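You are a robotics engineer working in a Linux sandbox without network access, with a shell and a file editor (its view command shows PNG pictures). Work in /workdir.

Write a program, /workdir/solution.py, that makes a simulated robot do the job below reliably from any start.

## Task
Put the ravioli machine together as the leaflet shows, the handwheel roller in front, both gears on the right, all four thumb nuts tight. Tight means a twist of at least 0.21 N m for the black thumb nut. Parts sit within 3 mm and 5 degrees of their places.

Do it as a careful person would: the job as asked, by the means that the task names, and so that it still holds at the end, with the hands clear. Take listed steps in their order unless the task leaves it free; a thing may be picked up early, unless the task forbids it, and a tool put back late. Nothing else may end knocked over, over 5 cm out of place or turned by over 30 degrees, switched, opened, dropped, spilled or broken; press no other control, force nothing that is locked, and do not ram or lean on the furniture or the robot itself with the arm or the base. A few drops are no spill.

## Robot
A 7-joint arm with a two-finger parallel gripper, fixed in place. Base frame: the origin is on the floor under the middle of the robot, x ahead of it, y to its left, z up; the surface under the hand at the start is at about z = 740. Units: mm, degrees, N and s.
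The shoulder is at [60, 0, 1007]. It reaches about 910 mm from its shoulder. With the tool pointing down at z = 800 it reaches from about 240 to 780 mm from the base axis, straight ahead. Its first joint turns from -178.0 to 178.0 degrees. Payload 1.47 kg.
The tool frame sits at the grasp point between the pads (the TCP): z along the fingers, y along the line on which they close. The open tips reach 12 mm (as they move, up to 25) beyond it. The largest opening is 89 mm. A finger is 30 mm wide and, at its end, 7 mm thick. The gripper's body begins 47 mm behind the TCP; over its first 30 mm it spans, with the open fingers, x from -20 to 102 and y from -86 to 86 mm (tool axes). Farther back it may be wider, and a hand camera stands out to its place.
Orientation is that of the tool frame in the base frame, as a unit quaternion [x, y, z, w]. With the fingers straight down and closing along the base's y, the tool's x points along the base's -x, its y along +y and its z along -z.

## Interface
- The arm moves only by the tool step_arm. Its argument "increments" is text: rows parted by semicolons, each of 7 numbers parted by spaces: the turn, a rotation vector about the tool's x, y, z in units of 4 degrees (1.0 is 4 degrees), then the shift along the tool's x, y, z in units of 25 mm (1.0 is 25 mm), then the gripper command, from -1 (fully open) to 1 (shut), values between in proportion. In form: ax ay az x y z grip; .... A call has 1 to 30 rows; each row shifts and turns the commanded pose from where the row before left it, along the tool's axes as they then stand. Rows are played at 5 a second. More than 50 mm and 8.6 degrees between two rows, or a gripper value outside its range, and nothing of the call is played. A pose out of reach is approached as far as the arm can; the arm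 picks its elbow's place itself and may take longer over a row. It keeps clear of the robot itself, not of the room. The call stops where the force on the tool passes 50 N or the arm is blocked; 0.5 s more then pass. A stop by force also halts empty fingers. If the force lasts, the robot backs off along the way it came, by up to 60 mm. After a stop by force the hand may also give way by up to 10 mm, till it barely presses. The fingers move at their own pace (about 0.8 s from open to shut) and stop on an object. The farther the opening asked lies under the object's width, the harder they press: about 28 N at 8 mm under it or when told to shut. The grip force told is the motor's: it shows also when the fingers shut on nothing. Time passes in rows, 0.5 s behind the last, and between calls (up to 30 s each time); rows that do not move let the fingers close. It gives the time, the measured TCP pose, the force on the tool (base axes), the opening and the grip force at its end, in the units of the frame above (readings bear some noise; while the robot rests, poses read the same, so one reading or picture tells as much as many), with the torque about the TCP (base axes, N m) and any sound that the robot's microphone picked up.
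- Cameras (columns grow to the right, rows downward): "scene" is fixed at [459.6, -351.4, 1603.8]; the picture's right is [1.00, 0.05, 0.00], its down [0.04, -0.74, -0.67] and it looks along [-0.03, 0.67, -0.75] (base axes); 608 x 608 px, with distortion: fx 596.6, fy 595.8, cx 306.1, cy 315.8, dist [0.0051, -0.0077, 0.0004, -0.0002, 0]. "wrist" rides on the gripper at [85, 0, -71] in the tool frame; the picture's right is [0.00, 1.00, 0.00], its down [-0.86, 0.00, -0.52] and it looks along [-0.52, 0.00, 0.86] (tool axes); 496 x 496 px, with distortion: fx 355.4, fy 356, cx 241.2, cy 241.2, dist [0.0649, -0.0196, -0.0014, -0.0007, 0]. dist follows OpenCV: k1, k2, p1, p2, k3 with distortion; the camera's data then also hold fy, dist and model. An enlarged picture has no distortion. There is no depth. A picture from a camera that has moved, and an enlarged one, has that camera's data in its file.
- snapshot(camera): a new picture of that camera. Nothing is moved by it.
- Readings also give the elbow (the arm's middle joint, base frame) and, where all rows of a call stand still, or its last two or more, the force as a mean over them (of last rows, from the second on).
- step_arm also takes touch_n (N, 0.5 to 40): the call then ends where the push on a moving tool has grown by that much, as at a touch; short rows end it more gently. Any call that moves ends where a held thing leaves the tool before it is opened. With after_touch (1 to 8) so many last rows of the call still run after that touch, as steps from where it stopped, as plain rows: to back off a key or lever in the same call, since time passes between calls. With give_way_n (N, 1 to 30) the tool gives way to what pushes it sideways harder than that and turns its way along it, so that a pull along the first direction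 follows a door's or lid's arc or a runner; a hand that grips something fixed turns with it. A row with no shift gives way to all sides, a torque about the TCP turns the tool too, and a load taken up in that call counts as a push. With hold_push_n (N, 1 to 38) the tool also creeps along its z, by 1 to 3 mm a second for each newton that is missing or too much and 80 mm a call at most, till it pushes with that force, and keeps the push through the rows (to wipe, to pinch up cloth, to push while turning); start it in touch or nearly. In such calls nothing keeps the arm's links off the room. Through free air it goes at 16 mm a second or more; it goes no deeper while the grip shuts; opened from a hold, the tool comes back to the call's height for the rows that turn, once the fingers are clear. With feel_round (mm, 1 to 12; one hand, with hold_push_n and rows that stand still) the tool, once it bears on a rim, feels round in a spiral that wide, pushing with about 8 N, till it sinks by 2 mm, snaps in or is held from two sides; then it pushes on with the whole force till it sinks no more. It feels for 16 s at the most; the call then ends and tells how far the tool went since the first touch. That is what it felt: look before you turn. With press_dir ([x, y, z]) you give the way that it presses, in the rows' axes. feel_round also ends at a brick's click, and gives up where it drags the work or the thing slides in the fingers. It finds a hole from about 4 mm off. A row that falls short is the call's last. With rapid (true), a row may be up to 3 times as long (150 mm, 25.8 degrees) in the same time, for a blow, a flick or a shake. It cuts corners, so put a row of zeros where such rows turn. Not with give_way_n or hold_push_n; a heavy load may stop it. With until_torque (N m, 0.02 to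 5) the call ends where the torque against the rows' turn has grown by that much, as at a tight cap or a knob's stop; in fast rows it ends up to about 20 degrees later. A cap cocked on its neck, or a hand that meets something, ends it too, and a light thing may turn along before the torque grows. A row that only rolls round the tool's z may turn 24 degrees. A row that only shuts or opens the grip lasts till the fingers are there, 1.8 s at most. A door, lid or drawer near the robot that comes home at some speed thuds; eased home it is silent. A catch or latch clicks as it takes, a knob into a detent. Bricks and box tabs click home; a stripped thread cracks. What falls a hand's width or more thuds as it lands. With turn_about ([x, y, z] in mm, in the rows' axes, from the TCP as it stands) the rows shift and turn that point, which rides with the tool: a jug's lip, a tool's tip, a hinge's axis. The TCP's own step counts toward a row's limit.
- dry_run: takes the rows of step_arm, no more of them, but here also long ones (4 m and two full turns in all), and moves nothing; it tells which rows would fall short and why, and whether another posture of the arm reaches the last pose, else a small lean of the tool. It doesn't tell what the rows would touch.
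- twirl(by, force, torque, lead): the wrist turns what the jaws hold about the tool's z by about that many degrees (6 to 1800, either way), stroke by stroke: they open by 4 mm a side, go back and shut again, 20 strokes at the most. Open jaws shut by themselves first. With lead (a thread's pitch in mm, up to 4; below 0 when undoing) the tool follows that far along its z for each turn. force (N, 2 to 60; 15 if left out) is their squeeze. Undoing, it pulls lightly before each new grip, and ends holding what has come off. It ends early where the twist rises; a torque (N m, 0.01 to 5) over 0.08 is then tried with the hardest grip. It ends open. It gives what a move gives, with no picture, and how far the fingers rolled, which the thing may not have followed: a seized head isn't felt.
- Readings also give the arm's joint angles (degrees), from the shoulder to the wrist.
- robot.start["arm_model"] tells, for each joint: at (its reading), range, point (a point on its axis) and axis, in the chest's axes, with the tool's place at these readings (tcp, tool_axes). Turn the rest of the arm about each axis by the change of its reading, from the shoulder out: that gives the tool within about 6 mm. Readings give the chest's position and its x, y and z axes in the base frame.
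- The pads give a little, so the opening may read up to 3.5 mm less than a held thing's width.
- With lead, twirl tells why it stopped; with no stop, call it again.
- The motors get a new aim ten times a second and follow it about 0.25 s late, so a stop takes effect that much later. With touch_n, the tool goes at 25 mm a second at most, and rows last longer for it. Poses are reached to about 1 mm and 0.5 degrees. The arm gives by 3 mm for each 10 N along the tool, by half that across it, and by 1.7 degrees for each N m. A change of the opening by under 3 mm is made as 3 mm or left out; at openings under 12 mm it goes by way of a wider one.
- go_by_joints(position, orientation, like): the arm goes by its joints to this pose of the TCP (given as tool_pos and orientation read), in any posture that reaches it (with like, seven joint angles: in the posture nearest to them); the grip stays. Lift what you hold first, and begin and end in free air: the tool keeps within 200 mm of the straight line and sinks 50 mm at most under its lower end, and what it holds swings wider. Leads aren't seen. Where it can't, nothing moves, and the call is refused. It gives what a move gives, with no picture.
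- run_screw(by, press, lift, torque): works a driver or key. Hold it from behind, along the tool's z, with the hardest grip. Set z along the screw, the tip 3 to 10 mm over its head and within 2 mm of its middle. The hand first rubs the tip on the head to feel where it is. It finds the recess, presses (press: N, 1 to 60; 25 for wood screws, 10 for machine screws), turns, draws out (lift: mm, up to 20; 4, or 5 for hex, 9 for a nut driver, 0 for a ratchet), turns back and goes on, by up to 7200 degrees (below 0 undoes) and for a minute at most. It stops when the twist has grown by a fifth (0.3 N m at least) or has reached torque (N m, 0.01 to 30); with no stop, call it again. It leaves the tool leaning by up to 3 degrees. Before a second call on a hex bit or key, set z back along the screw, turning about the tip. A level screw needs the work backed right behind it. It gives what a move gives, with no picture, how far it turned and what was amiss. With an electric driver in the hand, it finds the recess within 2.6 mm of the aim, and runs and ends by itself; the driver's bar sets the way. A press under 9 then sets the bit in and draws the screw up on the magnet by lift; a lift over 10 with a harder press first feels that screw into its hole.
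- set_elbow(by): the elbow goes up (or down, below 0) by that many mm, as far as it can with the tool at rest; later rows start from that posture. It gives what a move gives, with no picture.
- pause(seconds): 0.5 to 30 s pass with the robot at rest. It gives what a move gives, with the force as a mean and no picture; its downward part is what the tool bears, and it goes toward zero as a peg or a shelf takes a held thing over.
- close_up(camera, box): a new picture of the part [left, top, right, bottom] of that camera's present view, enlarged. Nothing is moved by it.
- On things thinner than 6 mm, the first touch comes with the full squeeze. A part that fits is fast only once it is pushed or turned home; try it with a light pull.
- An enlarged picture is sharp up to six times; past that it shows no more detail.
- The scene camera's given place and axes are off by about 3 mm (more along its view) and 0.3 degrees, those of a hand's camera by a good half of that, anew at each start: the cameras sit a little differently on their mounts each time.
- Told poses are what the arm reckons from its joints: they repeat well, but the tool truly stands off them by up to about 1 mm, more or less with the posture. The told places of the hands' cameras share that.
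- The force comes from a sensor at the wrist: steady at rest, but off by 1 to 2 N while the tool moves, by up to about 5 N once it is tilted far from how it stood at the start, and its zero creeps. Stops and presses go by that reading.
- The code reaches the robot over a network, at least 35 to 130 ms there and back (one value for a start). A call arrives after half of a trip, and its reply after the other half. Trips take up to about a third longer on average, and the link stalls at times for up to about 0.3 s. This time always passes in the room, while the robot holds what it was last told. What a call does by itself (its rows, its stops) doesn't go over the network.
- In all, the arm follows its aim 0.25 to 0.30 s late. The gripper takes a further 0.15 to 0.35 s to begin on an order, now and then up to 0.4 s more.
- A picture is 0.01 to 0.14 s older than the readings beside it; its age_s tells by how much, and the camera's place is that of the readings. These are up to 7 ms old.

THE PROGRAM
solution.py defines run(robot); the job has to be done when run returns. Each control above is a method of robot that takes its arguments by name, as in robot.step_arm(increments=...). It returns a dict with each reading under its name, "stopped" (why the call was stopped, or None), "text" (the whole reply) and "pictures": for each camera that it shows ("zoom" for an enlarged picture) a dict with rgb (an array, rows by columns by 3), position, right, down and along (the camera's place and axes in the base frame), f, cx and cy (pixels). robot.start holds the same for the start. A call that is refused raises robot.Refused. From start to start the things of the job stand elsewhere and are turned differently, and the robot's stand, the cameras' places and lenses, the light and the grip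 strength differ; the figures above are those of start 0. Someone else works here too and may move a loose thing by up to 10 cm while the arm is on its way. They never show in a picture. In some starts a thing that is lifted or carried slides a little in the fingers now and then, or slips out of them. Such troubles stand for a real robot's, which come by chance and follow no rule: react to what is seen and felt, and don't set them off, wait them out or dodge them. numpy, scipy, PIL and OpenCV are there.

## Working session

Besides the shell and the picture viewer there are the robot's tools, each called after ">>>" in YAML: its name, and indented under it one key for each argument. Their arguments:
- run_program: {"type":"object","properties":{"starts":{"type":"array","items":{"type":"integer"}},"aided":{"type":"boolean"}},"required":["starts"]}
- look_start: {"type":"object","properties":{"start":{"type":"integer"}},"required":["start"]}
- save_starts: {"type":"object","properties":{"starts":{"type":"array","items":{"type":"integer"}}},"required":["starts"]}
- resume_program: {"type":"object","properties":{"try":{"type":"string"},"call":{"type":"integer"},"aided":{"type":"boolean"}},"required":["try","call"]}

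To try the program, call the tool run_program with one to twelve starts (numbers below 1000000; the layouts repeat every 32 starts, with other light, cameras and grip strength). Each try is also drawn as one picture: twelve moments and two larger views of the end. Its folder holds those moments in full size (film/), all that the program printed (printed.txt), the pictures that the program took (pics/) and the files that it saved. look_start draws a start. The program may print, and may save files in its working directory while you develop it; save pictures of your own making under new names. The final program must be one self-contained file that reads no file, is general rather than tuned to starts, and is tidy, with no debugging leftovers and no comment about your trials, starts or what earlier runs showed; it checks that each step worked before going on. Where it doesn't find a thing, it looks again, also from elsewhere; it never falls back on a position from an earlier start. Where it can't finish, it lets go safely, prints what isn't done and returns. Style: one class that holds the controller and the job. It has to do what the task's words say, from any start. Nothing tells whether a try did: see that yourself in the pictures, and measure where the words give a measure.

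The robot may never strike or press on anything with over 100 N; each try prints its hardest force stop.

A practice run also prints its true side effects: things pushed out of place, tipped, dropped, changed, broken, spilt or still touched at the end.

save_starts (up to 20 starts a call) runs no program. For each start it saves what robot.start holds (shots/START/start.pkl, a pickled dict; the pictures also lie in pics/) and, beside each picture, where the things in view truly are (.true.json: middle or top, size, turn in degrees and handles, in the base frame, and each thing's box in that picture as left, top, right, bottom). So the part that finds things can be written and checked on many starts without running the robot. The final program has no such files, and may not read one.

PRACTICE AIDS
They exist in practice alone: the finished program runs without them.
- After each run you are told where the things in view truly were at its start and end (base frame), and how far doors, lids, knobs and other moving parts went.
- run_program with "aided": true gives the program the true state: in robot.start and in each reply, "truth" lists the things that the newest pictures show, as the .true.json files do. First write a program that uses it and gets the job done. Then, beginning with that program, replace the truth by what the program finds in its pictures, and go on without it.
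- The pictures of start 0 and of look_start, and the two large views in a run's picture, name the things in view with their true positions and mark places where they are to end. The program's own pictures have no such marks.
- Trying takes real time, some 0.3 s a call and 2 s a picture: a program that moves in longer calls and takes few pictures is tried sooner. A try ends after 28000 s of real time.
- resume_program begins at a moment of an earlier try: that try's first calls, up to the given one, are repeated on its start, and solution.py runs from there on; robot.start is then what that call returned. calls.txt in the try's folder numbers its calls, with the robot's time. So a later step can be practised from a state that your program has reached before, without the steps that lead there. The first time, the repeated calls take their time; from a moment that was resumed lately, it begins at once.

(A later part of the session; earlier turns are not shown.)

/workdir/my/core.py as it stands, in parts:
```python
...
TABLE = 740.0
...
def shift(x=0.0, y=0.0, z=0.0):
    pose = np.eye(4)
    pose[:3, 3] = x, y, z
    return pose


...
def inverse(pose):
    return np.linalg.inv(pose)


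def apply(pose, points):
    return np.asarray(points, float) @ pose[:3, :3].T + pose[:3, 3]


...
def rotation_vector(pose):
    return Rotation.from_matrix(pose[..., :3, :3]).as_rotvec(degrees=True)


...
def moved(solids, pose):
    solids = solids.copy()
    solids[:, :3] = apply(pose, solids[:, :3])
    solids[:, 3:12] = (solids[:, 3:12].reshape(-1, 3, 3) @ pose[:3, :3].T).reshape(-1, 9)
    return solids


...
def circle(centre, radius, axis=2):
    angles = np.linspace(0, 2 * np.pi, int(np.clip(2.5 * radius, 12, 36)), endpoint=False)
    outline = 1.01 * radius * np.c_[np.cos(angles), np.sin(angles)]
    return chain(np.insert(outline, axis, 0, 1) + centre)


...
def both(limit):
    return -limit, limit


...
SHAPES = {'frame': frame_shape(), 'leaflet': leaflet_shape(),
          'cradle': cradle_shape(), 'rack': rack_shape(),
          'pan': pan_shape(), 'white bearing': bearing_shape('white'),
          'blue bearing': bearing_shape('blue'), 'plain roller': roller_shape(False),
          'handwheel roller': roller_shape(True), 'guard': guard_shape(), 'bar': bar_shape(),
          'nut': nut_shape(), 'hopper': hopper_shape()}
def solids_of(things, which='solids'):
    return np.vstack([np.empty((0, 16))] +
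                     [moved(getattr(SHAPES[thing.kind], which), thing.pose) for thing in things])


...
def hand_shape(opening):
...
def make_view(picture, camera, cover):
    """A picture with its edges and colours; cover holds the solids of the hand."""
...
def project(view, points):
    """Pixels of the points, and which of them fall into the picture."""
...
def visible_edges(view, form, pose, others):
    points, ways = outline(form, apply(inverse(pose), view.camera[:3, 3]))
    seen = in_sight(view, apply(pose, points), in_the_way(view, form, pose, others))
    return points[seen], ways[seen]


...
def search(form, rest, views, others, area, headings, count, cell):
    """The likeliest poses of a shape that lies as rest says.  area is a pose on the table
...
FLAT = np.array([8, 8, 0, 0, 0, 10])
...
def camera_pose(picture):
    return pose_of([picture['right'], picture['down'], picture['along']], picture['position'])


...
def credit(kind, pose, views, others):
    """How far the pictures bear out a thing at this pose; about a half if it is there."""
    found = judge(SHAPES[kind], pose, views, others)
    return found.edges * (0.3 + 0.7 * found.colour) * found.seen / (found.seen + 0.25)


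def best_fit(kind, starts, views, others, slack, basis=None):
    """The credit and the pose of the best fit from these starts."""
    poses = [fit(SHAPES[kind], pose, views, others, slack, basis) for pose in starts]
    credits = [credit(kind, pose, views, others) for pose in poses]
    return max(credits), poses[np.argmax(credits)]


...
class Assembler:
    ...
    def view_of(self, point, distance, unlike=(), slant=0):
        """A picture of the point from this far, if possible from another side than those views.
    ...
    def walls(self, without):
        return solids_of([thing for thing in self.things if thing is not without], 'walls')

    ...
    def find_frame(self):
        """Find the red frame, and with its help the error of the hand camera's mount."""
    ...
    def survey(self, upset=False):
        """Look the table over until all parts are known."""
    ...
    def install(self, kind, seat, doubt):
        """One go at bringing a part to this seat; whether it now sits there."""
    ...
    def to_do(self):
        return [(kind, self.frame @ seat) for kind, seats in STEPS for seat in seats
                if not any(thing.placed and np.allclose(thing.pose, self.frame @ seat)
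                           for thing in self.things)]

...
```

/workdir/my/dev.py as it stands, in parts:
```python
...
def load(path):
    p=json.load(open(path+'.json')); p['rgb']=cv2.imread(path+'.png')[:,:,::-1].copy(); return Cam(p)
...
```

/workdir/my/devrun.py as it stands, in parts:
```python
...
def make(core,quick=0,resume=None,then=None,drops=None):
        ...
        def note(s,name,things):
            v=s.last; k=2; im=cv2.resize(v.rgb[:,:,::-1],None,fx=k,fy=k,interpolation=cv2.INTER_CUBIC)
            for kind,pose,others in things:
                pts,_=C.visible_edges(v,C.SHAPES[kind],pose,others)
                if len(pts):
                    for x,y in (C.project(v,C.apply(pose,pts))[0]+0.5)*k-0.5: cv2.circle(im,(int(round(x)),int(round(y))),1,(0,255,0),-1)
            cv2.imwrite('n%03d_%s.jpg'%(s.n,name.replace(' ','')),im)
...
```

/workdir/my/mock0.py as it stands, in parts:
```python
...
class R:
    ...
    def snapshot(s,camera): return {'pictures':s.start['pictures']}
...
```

>>> run_program:
  starts: [41,68,70,77]
  aided: true

```text
start 41: the program ran to its end; ended at 1426 s after 714 calls; force stops 0; side effects: none; picture: runs/030_start41/film.png
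truly, at the start (base frame, mm): white lower bearing middle [19.0, 556.0, 751.0], turned 26.0 degrees; blue upper bearing middle [119.0, 583.0, 751.0], turned -38.0 degrees; white lower bearing middle [265.0, 430.0, 751.0], turned 50.0 degrees; blue upper bearing middle [123.0, 371.0, 751.0], turned -153.0 degrees; white lower bearing middle [315.0, 296.0, 751.0], turned -37.0 degrees; blue upper bearing middle [480.0, 513.0, 751.0], turned -172.0 degrees; white lower bearing middle [145.0, 521.0, 751.0], turned -154.0 degrees; blue upper bearing middle [177.0, 460.0, 751.0], turned -173.0 degrees; handwheel roller middle [201.0, 604.0, 776.0], turned -45.0 degrees; plain roller middle [267.0, 650.0, 776.0], turned -45.0 degrees; catch pan middle [751.0, -8.0, 750.0], turned 29.0 degrees; yellow finger guard middle [573.0, 199.0, 771.0], turned -49.0 degrees; clamp bar middle [524.0, 132.0, 754.0], turned 43.0 degrees; yellow finger guard middle [603.0, 225.0, 771.0], turned -49.0 degrees; clamp bar middle [576.0, 371.0, 754.0], turned 15.0 degrees; filling hopper middle [728.0, 248.0, 772.0], turned -50.0 degrees
truly, at the end (base frame, mm): white lower bearing middle [19.0, 556.0, 751.0], turned 26.0 degrees; blue upper bearing middle [119.0, 583.0, 751.0], turned -38.0 degrees; white lower bearing middle [265.0, 430.0, 751.0], turned 50.0 degrees; blue upper bearing middle [123.0, 371.0, 751.0], turned -153.0 degrees; white lower bearing middle [315.0, 296.0, 751.0], turned -37.0 degrees; blue upper bearing middle [480.0, 513.0, 751.0], turned -172.0 degrees; white lower bearing middle [145.0, 521.0, 751.0], turned -154.0 degrees; blue upper bearing middle [177.0, 460.0, 751.0], turned -173.0 degrees; handwheel roller middle [201.0, 604.0, 776.0], turned -45.0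 degrees; plain roller middle [267.0, 650.0, 776.0], turned -45.0 degrees; catch pan middle [427.0, 362.0, 763.0], turned 137.0 degrees; yellow finger guard middle [615.0, 299.0, 742.0], turned -75.0 degrees; clamp bar middle [585.0, 198.0, 772.0], turned -107.0 degrees; yellow finger guard middle [467.0, 395.0, 833.0], turned -45.0 degrees; clamp bar middle [365.0, 414.0, 874.0], turned -45.0 degrees; filling hopper middle [427.0, 354.0, 899.0], turned -44.0 degrees

start 68: the program ran to its end; ended at 1540 s after 793 calls; force stops 0; side effects: none; picture: runs/030_start68/film.png
truly, at the start (base frame, mm): white lower bearing middle [16.0, 600.0, 751.0], turned 164.0 degrees; blue upper bearing middle [186.0, 462.0, 751.0], turned 111.0 degrees; white lower bearing middle [208.0, 316.0, 751.0], turned -157.0 degrees; blue upper bearing middle [480.0, 477.0, 751.0], turned 107.0 degrees; white lower bearing middle [109.0, 514.0, 751.0], turned 61.0 degrees; blue upper bearing middle [107.0, 412.0, 751.0], turned 108.0 degrees; white lower bearing middle [269.0, 288.0, 751.0], turned -157.0 degrees; blue upper bearing middle [325.0, 411.0, 751.0], turned 75.0 degrees; handwheel roller middle [251.0, 584.0, 776.0], turned -42.0 degrees; plain roller middle [315.0, 634.0, 776.0], turned -42.0 degrees; catch pan middle [613.0, -85.0, 750.0], turned 44.0 degrees; yellow finger guard middle [663.0, 135.0, 771.0], turned -51.0 degrees; clamp bar middle [718.0, -26.0, 754.0], turned -148.0 degrees; yellow finger guard middle [694.0, 160.0, 771.0], turned -51.0 degrees; clamp bar middle [547.0, 207.0, 754.0], turned -46.0 degrees; filling hopper middle [860.0, 230.0, 772.0], turned -4.0 degrees
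truly, at the end (base frame, mm): white lower bearing middle [16.0, 600.0, 751.0], turned 164.0 degrees; blue upper bearing middle [186.0, 462.0, 751.0], turned 111.0 degrees; white lower bearing middle [208.0, 316.0, 751.0], turned -157.0 degrees; blue upper bearing middle [480.0, 477.0, 751.0], turned 107.0 degrees; white lower bearing middle [109.0, 514.0, 751.0], turned 61.0 degrees; blue upper bearing middle [107.0, 412.0, 751.0], turned 108.0 degrees; white lower bearing middle [269.0, 288.0, 751.0], turned -157.0 degrees; blue upper bearing middle [325.0, 411.0, 751.0], turned 75.0 degrees; handwheel roller middle [251.0, 584.0, 776.0], turned -42.0 degrees; plain roller middle [315.0, 634.0, 776.0], turned -42.0 degrees; catch pan middle [460.0, 318.0, 758.0], turned 134.0 degrees; yellow finger guard middle [628.0, 98.0, 742.0], turned -56.0 degrees; clamp bar middle [399.0, 378.0, 874.0], turned -45.0 degrees; yellow finger guard middle [470.0, 341.0, 788.0], turned -37.0 degrees; clamp bar middle [519.0, 258.0, 874.0], turned -45.0 degrees; filling hopper middle [458.0, 318.0, 904.0], turned -45.0 degrees

start 70: the program ran to its end; ended at 800 s after 427 calls; force stops 0; side effects: none; picture: runs/030_start70/film.png
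truly, at the start (base frame, mm): white lower bearing middle [363.0, 374.0, 751.0], turned 22.0 degrees; blue upper bearing middle [367.0, 314.0, 751.0], turned -70.0 degrees; white lower bearing middle [375.0, 159.0, 751.0], turned -72.0 degrees; blue upper bearing middle [549.0, 553.0, 751.0], turned -67.0 degrees; white lower bearing middle [392.0, 516.0, 751.0], turned -4.0 degrees; blue upper bearing middle [422.0, 333.0, 751.0], turned -33.0 degrees; white lower bearing middle [420.0, -51.0, 751.0], turned -53.0 degrees; blue upper bearing middle [407.0, 101.0, 751.0], turned 137.0 degrees; handwheel roller middle [552.0, 303.0, 776.0], turned -87.0 degrees; plain roller middle [632.0, 293.0, 776.0], turned -87.0 degrees; catch pan middle [514.0, -460.0, 750.0], turned -55.0 degrees; yellow finger guard middle [614.0, -253.0, 771.0], turned -104.0 degrees; clamp bar middle [432.0, -284.0, 754.0], turned -58.0 degrees; yellow finger guard middle [653.0, -263.0, 771.0], turned -104.0 degrees; clamp bar middle [396.0, -138.0, 754.0], turned -122.0 degrees; filling hopper middle [664.0, -44.0, 772.0], turned 84.0 degrees
truly, at the end (base frame, mm): white lower bearing middle [363.0, 374.0, 751.0], turned 22.0 degrees; blue upper bearing middle [367.0, 314.0, 751.0], turned -70.0 degrees; white lower bearing middle [375.0, 159.0, 751.0], turned -72.0 degrees; blue upper bearing middle [549.0, 553.0, 751.0], turned -67.0 degrees; white lower bearing middle [392.0, 516.0, 751.0], turned -4.0 degrees; blue upper bearing middle [422.0, 333.0, 751.0], turned -33.0 degrees; white lower bearing middle [416.0, -50.0, 751.0], turned -53.0 degrees; blue upper bearing middle [407.0, 101.0, 751.0], turned 137.0 degrees; handwheel roller middle [552.0, 303.0, 776.0], turned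 -87.0 degrees; plain roller middle [632.0, 293.0, 776.0], turned -87.0 degrees; catch pan middle [550.0, 52.0, 758.0], turned 90.0 degrees; yellow finger guard middle [490.0, 51.0, 833.0], turned 90.0 degrees; clamp bar middle [551.0, 135.0, 874.0], turned -90.0 degrees; yellow finger guard middle [610.0, 50.0, 833.0], turned 90.0 degrees; clamp bar middle [550.0, -35.0, 874.0], turned -90.0 degrees; filling hopper middle [550.0, 50.0, 904.0], turned 90.0 degrees

start 77: the program ran to its end; ended at 1331 s after 724 calls; force stops 0; side effects: none; picture: runs/030_start77/film.png
truly, at the start (base frame, mm): white lower bearing middle [5.0, 546.0, 751.0], turned -146.0 degrees; blue upper bearing middle [130.0, 565.0, 751.0], turned 7.0 degrees; white lower bearing middle [60.0, 596.0, 751.0], turned 48.0 degrees; blue upper bearing middle [158.0, 440.0, 751.0], turned 104.0 degrees; white lower bearing middle [207.0, 478.0, 751.0], turned -113.0 degrees; blue upper bearing middle [226.0, 419.0, 751.0], turned 84.0 degrees; white lower bearing middle [84.0, 454.0, 751.0], turned -180.0 degrees; blue upper bearing middle [475.0, 523.0, 751.0], turned 109.0 degrees; handwheel roller middle [199.0, 604.0, 776.0], turned -48.0 degrees; plain roller middle [268.0, 647.0, 776.0], turned -48.0 degrees; catch pan middle [675.0, 18.0, 750.0], turned 133.0 degrees; yellow finger guard middle [577.0, 246.0, 771.0], turned -57.0 degrees; clamp bar middle [425.0, 180.0, 754.0], turned 158.0 degrees; yellow finger guard middle [611.0, 267.0, 771.0], turned -57.0 degrees; clamp bar middle [508.0, 123.0, 754.0], turned -56.0 degrees; filling hopper middle [756.0, 298.0, 772.0], turned -48.0 degrees
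truly, at the end (base frame, mm): white lower bearing middle [5.0, 546.0, 751.0], turned -146.0 degrees; blue upper bearing middle [130.0, 565.0, 751.0], turned 7.0 degrees; white lower bearing middle [60.0, 596.0, 751.0], turned 48.0 degrees; blue upper bearing middle [158.0, 440.0, 751.0], turned 104.0 degrees; white lower bearing middle [207.0, 478.0, 751.0], turned -113.0 degrees; blue upper bearing middle [226.0, 419.0, 751.0], turned 84.0 degrees; white lower bearing middle [84.0, 454.0, 751.0], turned -180.0 degrees; blue upper bearing middle [475.0, 523.0, 751.0], turned 109.0 degrees; handwheel roller middle [199.0, 604.0, 776.0], turned -48.0 degrees; plain roller middle [268.0, 647.0, 776.0], turned -48.0 degrees; catch pan middle [388.0, 391.0, 758.0], turned -45.0 degrees; yellow finger guard middle [595.0, 262.0, 760.0], turned -59.0 degrees; clamp bar middle [449.0, 329.0, 874.0], turned 135.0 degrees; yellow finger guard middle [346.0, 347.0, 833.0], turned -45.0 degrees; clamp bar middle [329.0, 449.0, 874.0], turned -45.0 degrees; filling hopper middle [388.0, 389.0, 904.0], turned -45.0 degrees
truly, parts that move: white pizza box lid flap turns from 90 (shut) to 0 (open) degrees: 0 at the start, 0 to 0 on the way, 0 at the end
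```

```bash
cd /workdir/my; cat > dr <<'E'
#!/usr/bin/env python3
"""dr RUN START [from to]: compact story of a drill"""
import sys,re
L=open('/workdir/runs/%s_start%s/log.txt'%tuple(sys.argv[1:3])).read().split('\n'); out=[]; n=0
a,b=(map(int,sys.argv[3:5]) if len(sys.argv)>3 else (0,1e9))
sq=lambda s:re.sub(r'\s+',' ',re.sub(r'(\d)\.\d?(?=[ \]])',r'\1',s)).replace('[ ','[')
for l in L:
    if l.startswith('   #'): n=int(l.split()[0][1:])
    if not a<=n<=b: continue
    if l.startswith('FUMBLE'): e='\n#%d DROP '%n+sq(l[7:])
    elif l.startswith('CASE'): e='=> '+sq(l[l.index('['):]).replace('array','').replace('(','').replace(')','')
    elif l.startswith('gather') and n>25: e=re.sub(r'\s+',' ',l.split(':',1)[1].split('lacking')[0].strip()).replace('[ ','[').replace('-0.0','0').replace('.0','')
    elif l.startswith('Setback') and 'slipped' not in l: e='!%s'%' '.join(w for w in l[9:].rstrip('.').split() if w not in('the','a'))[-22:]
    elif l.startswith('==') and 'STAGE' in l: e='stage'
    elif l.startswith(('SKIP','Traceback')): e='#%d '%n+l[:10]
    else: continue
    if e and e not in out[-3:]: out.append(e)
print(' '.join(out))
E
chmod +x dr; for s in 41 68 70 77; do echo "-- $s"; ./dr 030 $s | cut -c1-330; done
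```

```text
-- 41

#28 DROP pan at [486 -29 69] => [[482.0, -29.0, 10], 0] pan[484 -30 0] 
#100 DROP guard at [214 -12 37] => [[211.0, -10.0, 32], 5] gua[208 -9 6] gua[213 32 6] !rd is not where it was 
#141 DROP guard at [122 31 163] => [[200.0, 117.0, 5], 92] gua[182 99 2]up[0 1 0] !where hand can take it => [[214.0, 26.0, 32], 5] gua[209 29 0] !rd is not where it was gua[210 26 6] #406 SKIP guard 
#415 DROP bar at [127 -39 192] => [[220.0, 0.0, 32], 0] bar[162 -307 17]up[-0.9 0 -0.5] 
#443 DROP bar at [94 119 32] => [[220.0, 0.0, 32], 0, [93.0, 121.0, 14], 0] bar[95 125 0] stage !ar is not where it was bar[259 -245 12]up[-1 0 0] !fingers missed bar bar[324 -315 0] bar[203 -266 17]up[-0.9 0 -0.5] stage !fingers missed bar bar[29 -266 0] bar[-33 -339 17]up[-0.9 0 -0.5] stage !ar is not where it was bar[-209 -32
#651 DROP hopper at [285 134 35] => [[281.0, 134.0, 32], 0] gua[196 114 2]up[0 1 0] hop[281 134 0] 
#673 DROP hopper at [281 129 40] => [[273.0, 124.0, 32], 0] hop[276 123 0]
-- 68

#29 DROP pan at [394 -177 99] => [[400.0, -176.0, 10], 0] pan[400 -177 0] !fingers missed pan pan[495 -174 0] 
#96 DROP guard at [273 14 38] => [[275.0, 34.0, 32], 57] 
#126 DROP guard at [152 77 158] => [[276.0, 40.0, 20], 90, [142.0, 79.0, 30], 9] gua[176 73 6] gua[101 83 0] !ard does not sit right => [[276.0, 37.0, 20], 90, [-10.0, 25.0, 49], 90] !guard is missing gua[-1 251 2]up[0 1 0] !where hand can take it => [[276.0, 37.0, 20], 90, [-10.0, 25.0, 49], 90] #509 SKIP guard #526 SKIP guard 
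#537 DROP bar at [194 39 148] => [[182.0, 56.0, 22], 8] gua[261 -8 2]up[0 1 0] bar[216 102 0] !ar is not where it was 
#570 DROP bar at [102 97 178] => [[29.0, 137.0, 14], 0] bar[29 137 0] 
#607 DROP bar at [139 -17 32] => [[143.0, -18.0, 14], 0] bar[144 -17 0] 
#636 DROP bar at [132 -13 193] => [[128.0, -47.0, 16], 8] bar[128 -47 0] 
#678 DROP hopper at [346 222 99] => [[388.0, 176.0, 22], 80] hop[368 200 17]up[0 1 0.2] 
#700 DROP hopper at [368 196 51] => [[403.0, 158.0, 22], 80] hop[379 178 17]up[0 1 0.2] stage hop[358 -146 17]up[0 1 0.2] => [[334.0, -46.0, 34], 62] hop[278 58 17]up[0 1 0.2] !er is not where it was gua[270 -62 2]up[0 1 0] hop[376 -61 17]up[0 1 0.2]
-- 70

#27 DROP pan at [510 -33 44] => [[510.0, -33.0, 10], 0] pan[509 -31 0] 
#80 DROP guard at [303 64 38] => [[305.0, 64.0, 31], 0] gua[304 65 0] 
#106 DROP guard at [166 87 136] => [[184.0, 54.0, 5], 91] gua[207 44 2]up[0 1 0] 
#148 DROP guard at [207 45 41] => [[186.0, 54.0, 5], 91] 
#175 DROP guard at [207 45 196] => [[180.0, 57.0, 5], 94] gua[200 45 2]up[0 1 0] stage gua[466 -21 2]up[0 1 0] 
#235 DROP bar at [188 -153 32] => [[187.0, -153.0, 14], 0] bar[187 -153 0] 
#259 DROP bar at [156 -113 156] => [[140.0, -92.0, 12], 90] bar[153 -92 12]up[-1 0 0] stage 
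#297 DROP bar at [152 -92 82] => [[137.0, -94.0, 12], 90] bar[150 -91 12]up[-1 0 0] stage 
#319 DROP bar at [150 -90 56] => [[153.0, -90.0, 12], 90] bar[166 -87 12]up[-1 0 0] stage bar[341 -118 0] 
#372 DROP hopper at [93 115 140] => [[93.0, 116.0, 32], 0] hop[92 116 0] 
#394 DROP hopper at [91 116 40] => [[94.0, 116.0, 32], 0] hop[94 116 0]
-- 77

#27 DROP pan at [465 -61 44] => [[464.0, -59.0, 10], 0] pan[465 -59 0] => [[1.0, -19.0, 21], 2] 
#93 DROP guard at [234 31 37] => [[238.0, 49.0, 32], 57] 
#123 DROP guard at [133 82 155] => [[240.0, 56.0, 20], 90, [136.0, 149.0, 2], 90] gua[112 152 2]up[0 1 0] !where hand can take it => [[240.0, 56.0, 20], 90] #380 SKIP guard 
#389 DROP guard at [111 152 41] => [[240.0, 56.0, 20], 90, [138.0, 146.0, 2], 90] gua[164 143 2]up[0 1 0] 
#419 DROP guard at [163 142 196] => [[240.0, 56.0, 20], 90, [145.0, 141.0, 2], 90] gua[170 137 2]up[0 1 0] gua[229 38 2]up[0 1 0] 
#463 DROP bar at [272 -105 32] => [[272.0, -105.0, 14], 0] bar[272 -105 0] 
#487 DROP bar at [223 -63 125] => [[223.0, -63.0, 14], 0] bar[224 -63 0] !fingers missed bar bar[259 -121 0] 
#537 DROP bar at [172 -121 44] => [[173.0, -122.0, 14], 0] bar[173 -121 0] 
#559 DROP bar at [172 -122 45] => [[171.0, -123.0, 14], 0] bar[172 -123 0] 
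#595 DROP hopper at [325 193 69] => [[323.0, 128.0, 22], 80] hop[325 158 17]up[0 1 0.2] 
#617 DROP hopper at [326 156 57] => [[327.0, 116.0, 30], 63] hop[328 155 17]up[0 1 0.2] !er is not where it was !fingers missed hopper gua[229 36 2]up[0 1 0] gua[226 27 2]up[0 1 0]
```

```bash
cd /workdir/my; ./lg 030 41 40 92 | grep -v "frame error" | cut -c4-120 | sed 's/  */ /g' | awk 'NR<=26 || NR>44'; ./lg 030 77 40 52 | cut -c4-160 | sed 's/  */ /g'; ls ../runs/030_start41/*pan*
```

```text
#41 88s go_by [464.2 -31.2 236.7] F[-0.1 0.3 -0.2] w87.5 
#43 91s go_by [485.0 -73.7 233.1] F[ 0.0 0.3 -0.3] w87.5 
her 2 views 1s: pan[484 -30 0] lacking []
#44 pan -> [0.0 0.0 8.0] from [484.4 -30.2 0.0] w3 c0.0 tilt0 | seat drop 0.0 tilt0 (0s cpu)
#45 94s step_ [485.0 -73.7 233.3] F[-0.2 0.1 -0.4] w19.7 
#46 96s go_by [414.6 -8.4 121.2] F[-0.1 0.2 -0.2] w19.7 
e_up moved [ 1.6 -2.1 -0.0] [ 0.0 -0.0 1.1] credit 0.54 TRUE-ours [-4.6 0.7 -0.0] tilt 0
#48 101s step_t [415.1 -10.4 31.3] F[-0.1 0.4 -0.1] w19.7 
#49 102s step_ [415.1 -10.4 31.4] F[ 0.2 1.0 -0.4] w2.7 
#50 104s step_t [415.0 -9.9 76.5] F[-0.1 0.2 -1.9] w2.7 
#51 106s step_ [414.9 -9.9 102.1] F[-0.1 0.2 -1.8] w2.7 
#52 108s go_by [ -0.9 -96.2 213.9] F[ 0.2 0.4 -1.7] w2.7 
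#53 111s step_t [ 0.9 -95.3 159.4] F[ 0.1 0.3 -1.8] w2.7 
hand moved [0.0 0.0 1.4] [ 0.0 0.0 -0.0] credit 0.36 TRUE-ours [-0.0 0.0 0.0] tilt 1
#55 118s step_t [ 1.6 -94.3 75.5] F[ 0.0 0.0 -1.6] w3.2 
#56 120s step_t [ 1.6 -93.1 44.5] F[-0.2 0.1 1.0] w2.7 
#57 122s step_ [ 1.5 -93.4 43.6] F[-0.2 0.1 -0.1] w12.7 
#58 125s step_ [ 1.2 -93.4 134.1] F[ 0.0 0.0 -0.2] w12.7 
#59 126s step_ [ 1.2 -93.4 134.1] F[ 0.1 -0.1 -0.3] w0.0 
#60 128s go_by [-0.1 22.0 93.9] F[-0.3 0.4 -0.3] w0.0 
#61 130s step_t [-0.0 22.1 68.8] F[-0.1 0.5 -0.3] w0.0 
#62 133s step_t [-0.0 22.3 43.6] F[-0.2 0.5 0.0] w0.0 
#63 134s step_ [-0.0 22.4 43.9] F[-0.2 0.4 -0.1] w0.0 
#64 135s step_t [-0.4 21.9 40.5] F[0.0 0.2 0.6] w0.0 TOUCH 
#65 138s step_ [-1.6 22.8 40.4] F[-1.7 0.1 5.2] w0.0 
#66 139s step_ [-0.8 21.7 45.5] F[ 0.0 0.0 -0.1] w0.0 
#85 178s step_t [-0.7 55.9 43.7] F[-0.2 0.1 -0.1] w0.0 
#86 181s step_ [ 0.6 -24.7 44.8] F[-0.2 0.2 -0.2] w0.0 
#87 182s step_t [ 0.5 -24.1 39.5] F[-0.3 0.2 0.2] w0.0 TOUCH 
#88 185s step_ [ -1.2 -23.0 40.2] F[-0.6 1.6 4.2] w0.0 
#89 186s step_ [ -0.2 -24.5 44.3] F[-0.1 0.1 0.0] w0.0 
#90 188s step_ [ -0.8 -25.0 195.2] F[-0.1 0.4 -0.3] w0.0 
N1 pan off [-0.1 -0.0 -1.5] [0.0 0.1 0.1] credit 0.38 TRUE-ours [-7.7 5.3 5.0] tilt 3
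#91 guard -> [ 0.0 60.0 68.0] from [214.9 -11.4 6.0] w4 c0.0 tilt0 | seat drop 0.0 tilt0 (1s cpu)
#92 192s go_by [190.1 -38.8 241.5] F[-0.1 0.1 -0.2] w0.0 
#40 84s go_by [434.4 -34.4 234.4] F[ 0.6 -1.0 0.9] w88.4 
#42 87s go_by [445.5 -78.4 236.2] F[ 0.4 -0.2 1.0] w88.4 
her 2 views 1s: pan[465 -59 0] lacking []
#43 pan -> [-0.0 0.0 8.0] from [465.1 -59.1 0.0] w3 c0.0 tilt0 | seat drop 0.0 tilt0 (0s cpu)
#44 89s step_ [445.6 -78.3 236.4] F[ 0.3 -0.2 0.9] w20.0 
#45 92s go_by [468.0 14.4 120.5] F[-0.1 0.4 -0.1] w20.0 
e_up moved [-0.4 -1.0 0.0] [ 0.0 -0.0 -179.8] credit 0.56 TRUE-ours [-1.3 -0.9 -0.0] tilt 0
#47 96s step_t [469.3 15.5 32.2] F[0.1 0.1 0.1] w20.0 
#48 97s step_ [469.3 15.4 32.1] F[0.2 0.1 0.3] w2.8 
#49 100s step_t [469.4 15.5 77.0] F[ 0.1 0.1 -1.5] w2.8 
#50 104s go_by [ 0.1 -96.1 213.9] F[ 0.1 0.1 -1.4] w3.2 
#51 107s step_t [ -0.1 -94.8 159.7] F[ 0.1 0.0 -1.5] w3.2 
hand moved [-0.0 -0.1 8.9] [-0.0 -1.2 -0.0] credit 0.38 TRUE-ours [-0.3 -0.9 -4.3] tilt 4
me error [-0.1 0.5 0.0] [-0.0 0.0 -0.0]
../runs/030_start41/n024_line_pan.jpg
../runs/030_start41/n047_line_pan.jpg
../runs/030_start41/n054_held_pan.jpg
../runs/030_start41/n091_seen_pan.jpg
```

```bash
cd /workdir/my; ./lg 030 77 52 72 | cut -c4-190 | sed 's/  */ /g' | head -22; cat > mos.py <<'E'
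import sys,cv2,numpy as np
def mosaic(ims,out='/tmp/m.png',size=500,cols=3):
    ims=[cv2.resize(i,(size,size),interpolation=cv2.INTER_AREA) for i in ims]; cols=min(cols,len(ims))
    while len(ims)%cols: ims.append(np.zeros_like(ims[0]))
    cv2.imwrite(out,np.vstack([np.hstack(ims[i:i+cols]) for i in range(0,len(ims),cols)]))
if __name__=='__main__': mosaic([cv2.imread(f) for f in sys.argv[1:]])
E
python3 mos.py ../runs/030_start41/n0{47,54,91}*pan.jpg
```

```text
#53 114s step_t [ 1.2 -94.3 75.3] F[-0.1 0.0 -1.3] w3.2 
#54 116s step_t [ 1.0 -93.3 58.4] F[0.5 1.3 2.3] w0.0 TOUCH 
back: the pan slipped out of the fingers.
OVER spot [ 1.0 -19.7 17.7] truth [ 1 -19 21]/2
#56 117s step_ [ 1.2 -94.5 111.5] F[0.1 0.1 0.0] w0.0 
#57 119s go_by [ -6.4 -9.8 237.9] F[-0.5 0.3 -0.4] w0.0 
#58 121s step_ [ -6.2 -10.3 237.5] F[-0.2 0.0 -0.7] w88.4 
#60 124s go_by [ 17.4 -38.5 235.9] F[ 0.6 -0.9 0.3] w88.4 
#62 126s go_by [ 92.5 -114.4 254.1] F[-0.1 0.1 -0.1] w88.4 
#64 132s go_by [ -94.4 -111.6 253.6] F[ 0.2 -0.2 0.2] w88.4 
E 65 pan [(array([ 1.0, -19.0, 21.0]), 2)]
#66 134s go_by [-34.6 0.7 173.2] F[-0.2 0.2 0.0] w88.4 
#68 137s go_by [ 40.0 13.1 171.4] F[ 0.3 -0.4 -0.9] w88.4 
#70 140s step_ [ 41.5 13.5 171.4] F[-0.2 -0.2 -0.5] w0.0 
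#71 141s go_by [-0.5 22.0 93.2] F[-0.1 1.0 -0.2] w0.0 
#72 143s step_t [ 0.3 21.8 69.9] F[0.1 0.0 0.1] w0.0 
```

View /tmp/m.png

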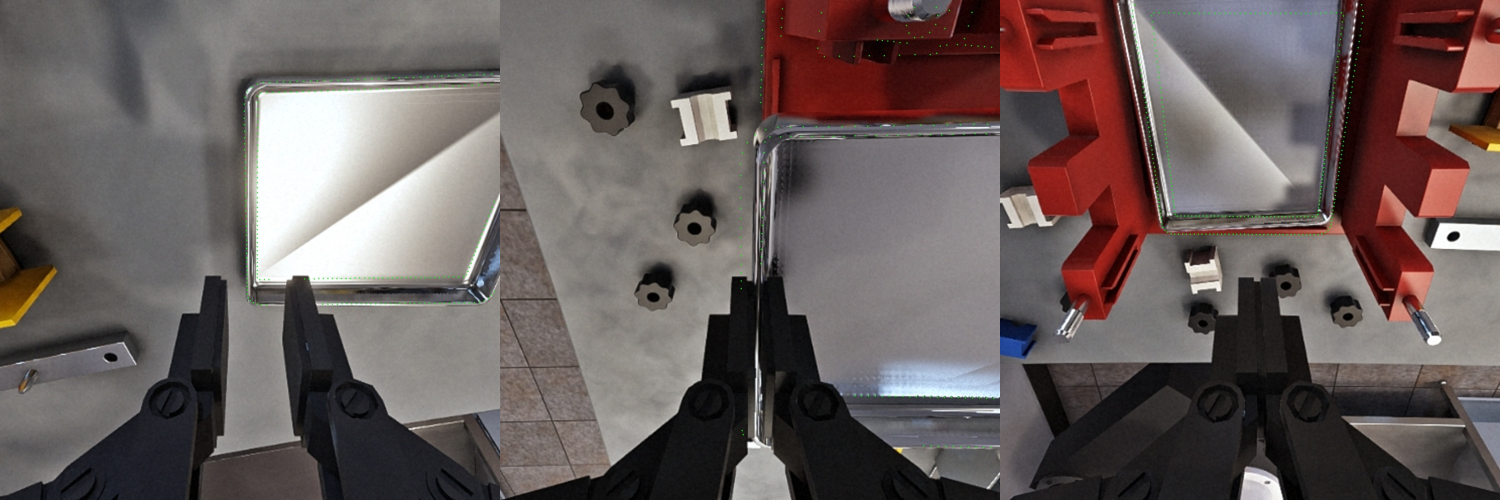

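```bash
cd /workdir; grep -h -i "SEEN.* pan" runs/01[67]_start9/log.txt runs/02[4-9]*/log.txt | cut -c1-130; cat > solution.py <<'E'
import sys; sys.path.insert(0,'/workdir/my')
import core as C, devrun, numpy as np, cv2
def then(s):
    s.find_frame(); s.survey(); s.region=cv2.convexHull(np.float32([t.pose[:2,3] for t in s.things]))[:,0]
    V=[]
    for k in range(2): V+=s.view_of(C.apply(s.frame,(0,0,10)),250,V,15); s.note('base',[('frame',s.frame,s.walls(s.things[0]))])
    step=s.step
    def traced(rows,**o):
        r=step(rows,**o)
        if np.linalg.norm(s.inF(s.tool)[:3,3])<170:
            T=[t for t in s.robot.snapshot(camera='wrist').get('truth') or [] if t['name']=='catch pan']
            for t in T: print('      PAN',C.apply(C.inverse(s.frame),t['centre']),{k:v for k,v in t.items() if k in('turn','tilt','size')})
        return r
    s.step=traced
    s.install(*s.to_do()[0],0)
run = devrun.make(C, then=then)
E
```

```text
SEEN1 pan off [-0.2  0.0 -0.9] [-0.3 -0.3 -0.0] credit 0.53 TRUE-ours [-1.0  1.5 -0.0] tilt 0
SEEN1 pan off [ 0.1 -0.0 -0.5] [-0.1 -0.2 -0.2] credit 0.43 TRUE-ours [0.9 0.7 0.0] tilt 0
SEEN1 pan off [-0.2  0.1  0.1] [0.0 0.0 0.4] credit 0.53 TRUE-ours [-0.9  0.7  0.0] tilt 0
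SEEN1 pan off [ 0.2 -0.0 -0.2] [ 0.2 -0.1 -0.8] credit 0.51 TRUE-ours [ 0.1 -0.1  0.0] tilt 0
SEEN1 pan off [0.2 0.0 0.4] [ 0.1 -0.1 -0.2] credit 0.54 TRUE-ours [0.8 1.6 0.0] tilt 0
SEEN1 pan off [-0.2  0.0 -0.7] [-0.6  0.1  0.8] credit 0.45 TRUE-ours [-1.5  1.7  3.0] tilt 2
SEEN1 pan off [0.0 0.0 0.6] [-0.3 -0.2 -1.9] credit 0.48 TRUE-ours [ 0.9  0.8 -0.0] tilt 0
SEEN1 pan off [0.1 0.1 1.9] [ 0.1  0.0 -0.2] credit 0.54 TRUE-ours [-0.6  0.3  0.0] tilt 0
SEEN1 pan off [ 0.1 -0.0 -2.3] [-0.1 -0.2 -0.2] credit 0.50 TRUE-ours [-1.2  1.4  0.0] tilt 0
SEEN1 pan off [-0.1 -0.0 -0.6] [ 0.1 -0.0  0.7] credit 0.51 TRUE-ours [-1.4  1.2  0.0] tilt 0
SEEN1 pan off [-0.1 -3.9 -3.8] [ 0.4 -0.1  0.0] credit 0.53 TRUE-ours [-0.5  0.7  0.0] tilt 0
SEEN2 pan off [-0.0 -0.1  1.8] [-0.2  0.6 -0.4] credit 0.54 TRUE-ours [-0.5  0.7  0.0] tilt 0
SEEN1 pan off [-0.2 -0.0 -0.0] [-0.0 -0.1 -0.4] credit 0.53 TRUE-ours [-2.0  0.6 -0.0] tilt 0
SEEN1 pan off [-0.1 -0.0 -2.3] [-0.3  0.0  0.3] credit 0.50 TRUE-ours [-0.3  1.4 -0.0] tilt 0
SEEN1 pan off [-0.1 -0.0  2.2] [-0.1  0.4 -0.7] credit 0.46 TRUE-ours [-1.5  0.2  0.0] tilt 0
SEEN1 pan off [ 0.1 -0.0  0.3] [-0.0 -0.1 -0.3] credit 0.17 TRUE-ours [  1.1 -65.0   5.0] tilt 0
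SEEN2 pan off [  1.9 -10.3  -0.1] [-4.2  1.1  0.7] credit 0.25 TRUE-ours [  1.1 -65.0   5.0] tilt 0
SEEN3 pan off [  0.9 -13.0   0.1] [-2.3  1.3  0.4] credit 0.25 TRUE-ours [  1.1 -65.0   5.0] tilt 0
SEEN1 pan off [ -0.4 -22.0   0.0] [ 0.1 -0.0 -1.0] credit 0.18 TRUE-ours [ -3.9 -75.6   5.0] tilt 0
SEEN2 pan off [-0.0 -9.4 -0.5] [-4.9  1.4  0.3] credit 0.26 TRUE-ours [ -3.9 -75.6   5.0] tilt 0
SEEN3 pan off [ -0.1 -13.1   0.3] [-2.5  0.4 -1.0] credit 0.24 TRUE-ours [ -3.9 -75.6   5.0] tilt 0
SEEN1 pan off [-0.1  0.0  1.2] [-0.1  0.2 -1.5] credit 0.47 TRUE-ours [-2.0 -0.9  0.0] tilt 0
SEEN1 pan off [-0.1 -0.0  1.1] [-0.1  0.1 -1.8] credit 0.48 TRUE-ours [-1.1  0.2  0.0] tilt 0
SEEN1 pan off [-0.1 -0.1 -2.4] [-0.3  0.1  0.2] credit 0.52 TRUE-ours [-0.5  0.5 -0.0] tilt 0
```

>>> run_program:
  starts: [41]
  aided: true

```text
start 41: the program ran to its end; ended at 92 s after 40 calls; force stops 0; side effects: none; picture: runs/031_start41/film.png
truly, at the start (base frame, mm): white lower bearing middle [19.0, 556.0, 751.0], turned 26.0 degrees; blue upper bearing middle [119.0, 583.0, 751.0], turned -38.0 degrees; white lower bearing middle [265.0, 430.0, 751.0], turned 50.0 degrees; blue upper bearing middle [123.0, 371.0, 751.0], turned -153.0 degrees; white lower bearing middle [315.0, 296.0, 751.0], turned -37.0 degrees; blue upper bearing middle [480.0, 513.0, 751.0], turned -172.0 degrees; white lower bearing middle [145.0, 521.0, 751.0], turned -154.0 degrees; blue upper bearing middle [177.0, 460.0, 751.0], turned -173.0 degrees; handwheel roller middle [201.0, 604.0, 776.0], turned -45.0 degrees; plain roller middle [267.0, 650.0, 776.0], turned -45.0 degrees; catch pan middle [751.0, -8.0, 750.0], turned 29.0 degrees; yellow finger guard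 middle [573.0, 199.0, 771.0], turned -49.0 degrees; clamp bar middle [524.0, 132.0, 754.0], turned 43.0 degrees; yellow finger guard middle [603.0, 225.0, 771.0], turned -49.0 degrees; clamp bar middle [576.0, 371.0, 754.0], turned 15.0 degrees; filling hopper middle [728.0, 248.0, 772.0], turned -50.0 degrees
truly, at the end (base frame, mm): white lower bearing middle [19.0, 556.0, 751.0], turned 26.0 degrees; blue upper bearing middle [119.0, 583.0, 751.0], turned -38.0 degrees; white lower bearing middle [265.0, 430.0, 751.0], turned 50.0 degrees; blue upper bearing middle [123.0, 371.0, 751.0], turned -153.0 degrees; white lower bearing middle [315.0, 296.0, 751.0], turned -37.0 degrees; blue upper bearing middle [480.0, 513.0, 751.0], turned -172.0 degrees; white lower bearing middle [145.0, 521.0, 751.0], turned -154.0 degrees; blue upper bearing middle [177.0, 460.0, 751.0], turned -173.0 degrees; handwheel roller middle [201.0, 604.0, 776.0], turned -45.0 degrees; plain roller middle [267.0, 650.0, 776.0], turned -45.0 degrees; catch pan middle [751.0, -8.0, 750.0], turned 29.0 degrees; yellow finger guard middle [573.0, 199.0, 771.0], turned -49.0 degrees; clamp bar middle [524.0, 132.0, 754.0], turned 43.0 degrees; yellow finger guard middle [603.0, 225.0, 771.0], turned -49.0 degrees; clamp bar middle [576.0, 371.0, 754.0], turned 15.0 degrees; filling hopper middle [728.0, 248.0, 772.0], turned -50.0 degrees
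```

```bash
cd /workdir; tail -22 runs/031_start41/log.txt | cut -c1-170| sed 's/  */ /g'; python3 - <<'E'
import sys,glob,cv2; sys.path.insert(0,'/workdir/my')
from mos import mosaic
mosaic([cv2.imread(f) for f in sorted(glob.glob('/workdir/runs/031_start41/n*base.jpg'))],size=750)
E
```

```text
 #26 65s go_by [ -9.9 114.4 324.8] F[-0.2 0.0 -0.3] w88.8 
 #28 67s go_by [320.6 94.0 349.5] F[ 0.0 0.1 -0.4] w88.8 
 #29 69s step_t [323.2 94.7 325.6] F[ 0.0 0.3 -0.2] w88.8 
 #31 71s go_by [ 304.9 -176.6 324.2] F[-0.2 0.9 -0.2] w88.8 
 #33 74s go_by [-303.6 -175.5 325.3] F[ 0.0 0.3 -0.1] w88.8 
gather 10 views 9s: whi[-164 -60 0] lacking []
 #35 85s go_by [ -0.0 -5.4 160.3] F[ 0.0 0.1 -0.1] w88.8 
 #37 90s go_by [ 7.9 -35.1 155.1] F[-0.2 0.0 -0.2] w88.8 
Traceback (most recent call last):
 File "/workdir/my/devrun.py", line 145, in run
 try: (then or (Dev.drill if drops else Dev.assemble))(d)
 ~~~~~~~~~~~~~~~~~~~~~~~~~~~~~~~~~~~~~~~~~~~~~~~~^^^
 File "solution.py", line 15, in then
 s.install(*s.to_do()[0],0)
 ~~~~~~~~~^^^^^^^^^^^^^^^^^
 File "/workdir/my/devrun.py", line 57, in install
 pickle.dump(keep,open('state_%03d.pkl'%s.n,'wb')); s.last_state=s.n
 ~~~~~~~~~~~^^^^^^^^^^^^^^^^^^^^^^^^^^^^^^^^^^^^^^
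AttributeError: Can't get local object 'then.<locals>.traced'
 #39 92s go_by [-25.2 -26.8 424.6] F[-0.2 0.2 -0.4] w88.8 
Not done: pan, white bearing, white bearing, white bearing, white bearing, plain roller, handwheel roller, blue bearing, blue bearing, blue bearing, blue bearing, guard, 
END robot 92s wall 103s
```

View /tmp/m.png

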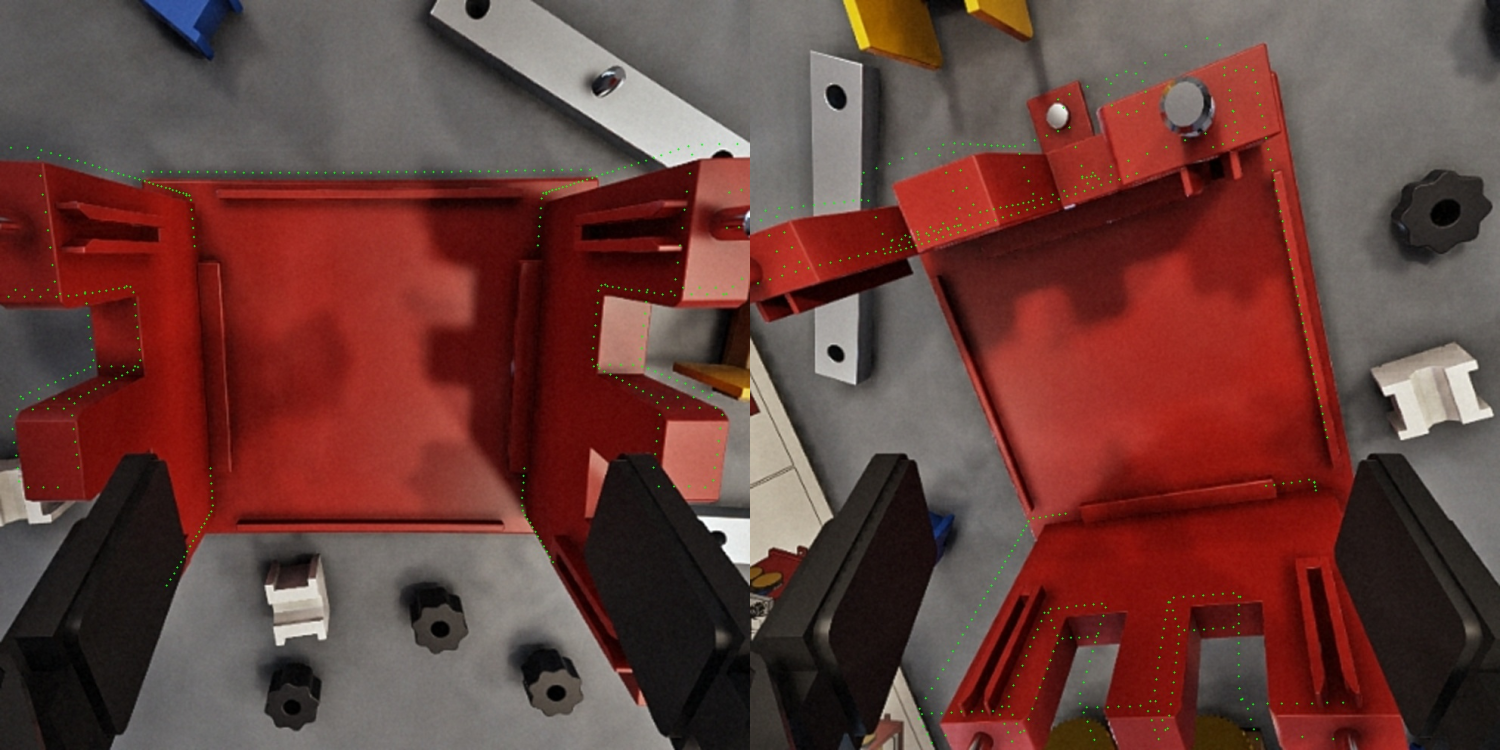

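```bash
cd /workdir; grep -H "^frame \[" runs/02[4-9]*/log.txt runs/03*/log.txt | sed 's/runs.//; s/.log.txt:frame//; s/  */ /g'; head -8 runs/031_start41/log.txt | cut -c1-100; cat > my/sh.py <<'E'
import sys; sys.path.insert(0,'/workdir/my')
import pickle, glob, time, numpy as np, cv2, core as C
from core import *
from mos import mosaic
np.set_printoptions(precision=1,suppress=True,linewidth=200)
def shot(run,n):
    s=pickle.load(open(f'/workdir/runs/{run}/sh/{n:03d}.pkl','rb')); s['picture']['rgb']=cv2.imdecode(s['picture']['rgb'],1); return s
def shots(run): return sorted(int(f.split('/')[-1][:-4]) for f in glob.glob(f'/workdir/runs/{run}/sh/*'))
def view(run,n,mount=None):
    s=shot(run,n); p=s['picture']
    v=make_view(p,camera_pose(p)@(s['mount'] if mount is None else mount),moved(hand_shape(max(round(s['opening']),0)).solids[6:],s['tool'])); v.rgb=p['rgb']; v.s=s; return v
def things(v): return [Record(kind=k,pose=p,placed=pl,pushed=False) for k,p,pl,h in v.s['things']]
def draw(v,items,others=np.empty((0,16)),k=2,crop=None):
    im=cv2.resize(v.rgb[:,:,::-1],None,fx=k,fy=k,interpolation=cv2.INTER_CUBIC)
    for i,(kind,pose) in enumerate(items):
        pts,_=visible_edges(v,SHAPES[kind],pose,others)
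        if len(pts):
            for x,y in (project(v,apply(pose,pts))[0]+0.5)*k-0.5: cv2.circle(im,(int(round(x)),int(round(y))),1,[(0,255,0),(255,0,255),(255,255,0)][i%3],-1)
    if crop is not None:
        c,r=crop; r=int(k*r*v.focal[0]/np.linalg.norm(c-v.camera[:3,3])); x,y=project(v,np.array([c]))[0][0]*k
        im=cv2.getRectSubPix(im,(2*r,2*r),(float(np.clip(x,0,k*495)),float(np.clip(y,0,k*495))))
    return im
def six(P): return '%s %s'%(P[:3,3],rotation_vector(P))
E
cd my; cat > t34.py <<'E'
from sh import *
run='031_start41'; N=shots(run); print(N[:8]); V=[view(run,n,np.eye(4)) for n in N if shot(run,n)['frame'] is None]
F=shot(run,N[-1])['frame']; nothing=solids_of([])
area=(shift(*F[:2,3],TABLE),both(110),both(110))
for sc,p in search(SHAPES['frame'],np.eye(4),V[:1],nothing,area,range(0,180,4),3,3):
    s,q=best_fit('frame',[p],V[:1],nothing,2*FLAT); print('%.2f'%sc,six(p),'%.2f'%s,six(q))
print([round(credit('frame',F,[v],nothing),2) for v in V])
mosaic([draw(v,[('frame',F)]) for v in V],size=400,cols=5)
E
python3 t34.py
```

```text
024_start0 [423.7 424.2 740.0] [ -0.0 0.0 -45.0] mount [ 1.6 0.9 -2.3] [ 0.1 -0.0 -0.2]
024_start10 [494.9 424.2 740.0] [ -0.0 -0.0 -44.9] mount [-0.4 1.6 0.8] [0.1 0.0 0.1]
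024_start12 [601.1 176.9 740.0] [ -0.0 -0.0 -44.7] mount [ 0.5 -0.9 2.5] [-0.0 0.1 -0.0]
024_start2 [531.0 388.1 740.0] [ -0.0 -0.0 -45.1] mount [ 1.4 1.3 -2.2] [-0.1 0.1 -0.0]
025_start1 [549.4 49.8 740.0] [ -0.0 0.0 -89.9] mount [ 2.1 -0.4 -0.6] [-0.1 0.0 -0.3]
025_start15 [549.3 0.5 740.0] [ -0.0 0.0 -89.9] mount [ 0.8 0.8 -2.5] [ 0.2 0.2 -0.2]
025_start2 [530.9 388.1 740.0] [ -0.0 -0.0 -45.2] mount [ 1.5 1.6 -2.4] [-0.0 0.1 0.1]
025_start3 [389.2 388.4 740.0] [ -0.0 -0.0 -45.2] mount [1.0 1.1 0.2] [-0.2 -0.0 -0.0]
026_start10 [494.9 424.2 740.0] [ -0.0 -0.0 -44.9] mount [-0.3 1.7 0.8] [0.1 0.0 0.1]
026_start12 [601.2 177.2 740.0] [ -0.0 0.0 -44.8] mount [-0.0 -1.0 2.1] [-0.0 0.2 0.0]
026_start15 [549.3 0.5 740.0] [ -0.0 0.0 -89.8] mount [ 0.7 0.5 -2.4] [ 0.2 0.3 -0.2]
026_start2 [531.0 388.2 740.0] [ -0.0 -0.0 -45.2] mount [ 1.4 1.7 -2.2] [-0.0 0.1 0.0]
029_start38 [549.6 50.7 740.0] [ -0.0 0.0 -89.8] mount [ 1.6 -0.6 -1.1] [-0.1 0.1 -0.1]
029_start39 [494.9 423.8 740.0] [ -0.0 -0.0 -45.2] mount [ 1.2 1.1 -4.0] [ 0.2 -0.1 0.1]
029_start41 [426.9 352.9 740.0] [ 0.0 -0.0 -44.8] mount [-0.6 -0.4 -1.7] [-0.0 -0.3 -0.0]
029_start43 [600.9 -1.0 740.0] [ 0.0 0.0 -89.9] mount [-0.6 -2.0 -2.2] [ 0.0 0.1 -0.1]
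029_start45 [388.6 389.1 740.0] [ -0.0 0.0 -44.9] mount [1.4 2.0 1.3] [-0.0 0.1 0.1]
029_start46 [459.0 319.3 740.0] [ 0.0 0.0 -44.8] mount [0.9 0.2 2.4] [-0.0 -0.0 0.0]
030_start41 [428.8 352.9 740.0] [ -0.0 -0.0 -44.8] mount [ 1.3 0.5 -2.0] [-0.0 -0.3 -0.1]
030_start68 [459.5 317.8 740.0] [ -0.0 -0.0 -45.0] mount [ 1.8 0.0 -0.1] [0.1 0.0 0.2]
030_start70 [549.4 50.8 740.0] [ -0.0 -0.0 -89.9] mount [2.3 1.1 1.4] [-0.3 -0.0 0.0]
030_start77 [389.0 389.0 740.0] [ -0.0 0.0 -44.8] mount [ 1.5 -2.2 1.5] [-0.1 0.0 -0.1]
031_start41 [429.0 353.4 740.0] [ -0.0 -0.0 -44.7] mount [ 1.7 0.2 -2.3] [-0.1 -0.2 -0.1]
   #2 2s go_by [ 425.4  295.5 1114.8] F[ 0.0  0.1 -0.1] w88.8 
   #4 4s go_by [ 431.0  402.3 1011.9] F[-0.2 -0.2 -0.3] w88.8 
   #6 6s go_by [ 454.3  280.9 1004.2] F[ 0.3 -0.1 -0.2] w88.8 
   #8 10s go_by [ 379.4  353.7 1011.9] F[ 0.1 -0.1 -0.2] w88.8 
   #10 15s go_by [410.1 256.8 994.1] F[-0.1  0.3  0.0] w88.8 
frame [429.0 353.4 740.0] [ -0.0  -0.0 -44.7] mount [ 1.7  0.2 -2.3] [-0.1 -0.2 -0.1]
   #12 18s go_by [-428.3  -34.5  325.2] F[ 0.1  0.3 -0.1] w88.8 
   #14 21s go_by [-210.2  -35.3  324.6] F[ 0.1  0.1 -0.1] w88.8 
[3, 5, 7, 9, 11, 13, 15, 17]
1.08 [433.  354.4 740. ] [  0.   0. 136.] 0.59 [429.6 352.4 740. ] [ -0.    0.  135.1]
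0.85 [415.  348.4 740. ] [  0.   0. 128.] 0.18 [415.5 349.5 740. ] [ -0.   0. 127.]
0.84 [439.  336.4 740. ] [  0.   0. 136.] 0.23 [440.8 341.4 740. ] [  0.    0.  135.2]
[np.float64(0.49), np.float64(0.46), np.float64(0.21), np.float64(0.25), np.float64(0.14)]
```

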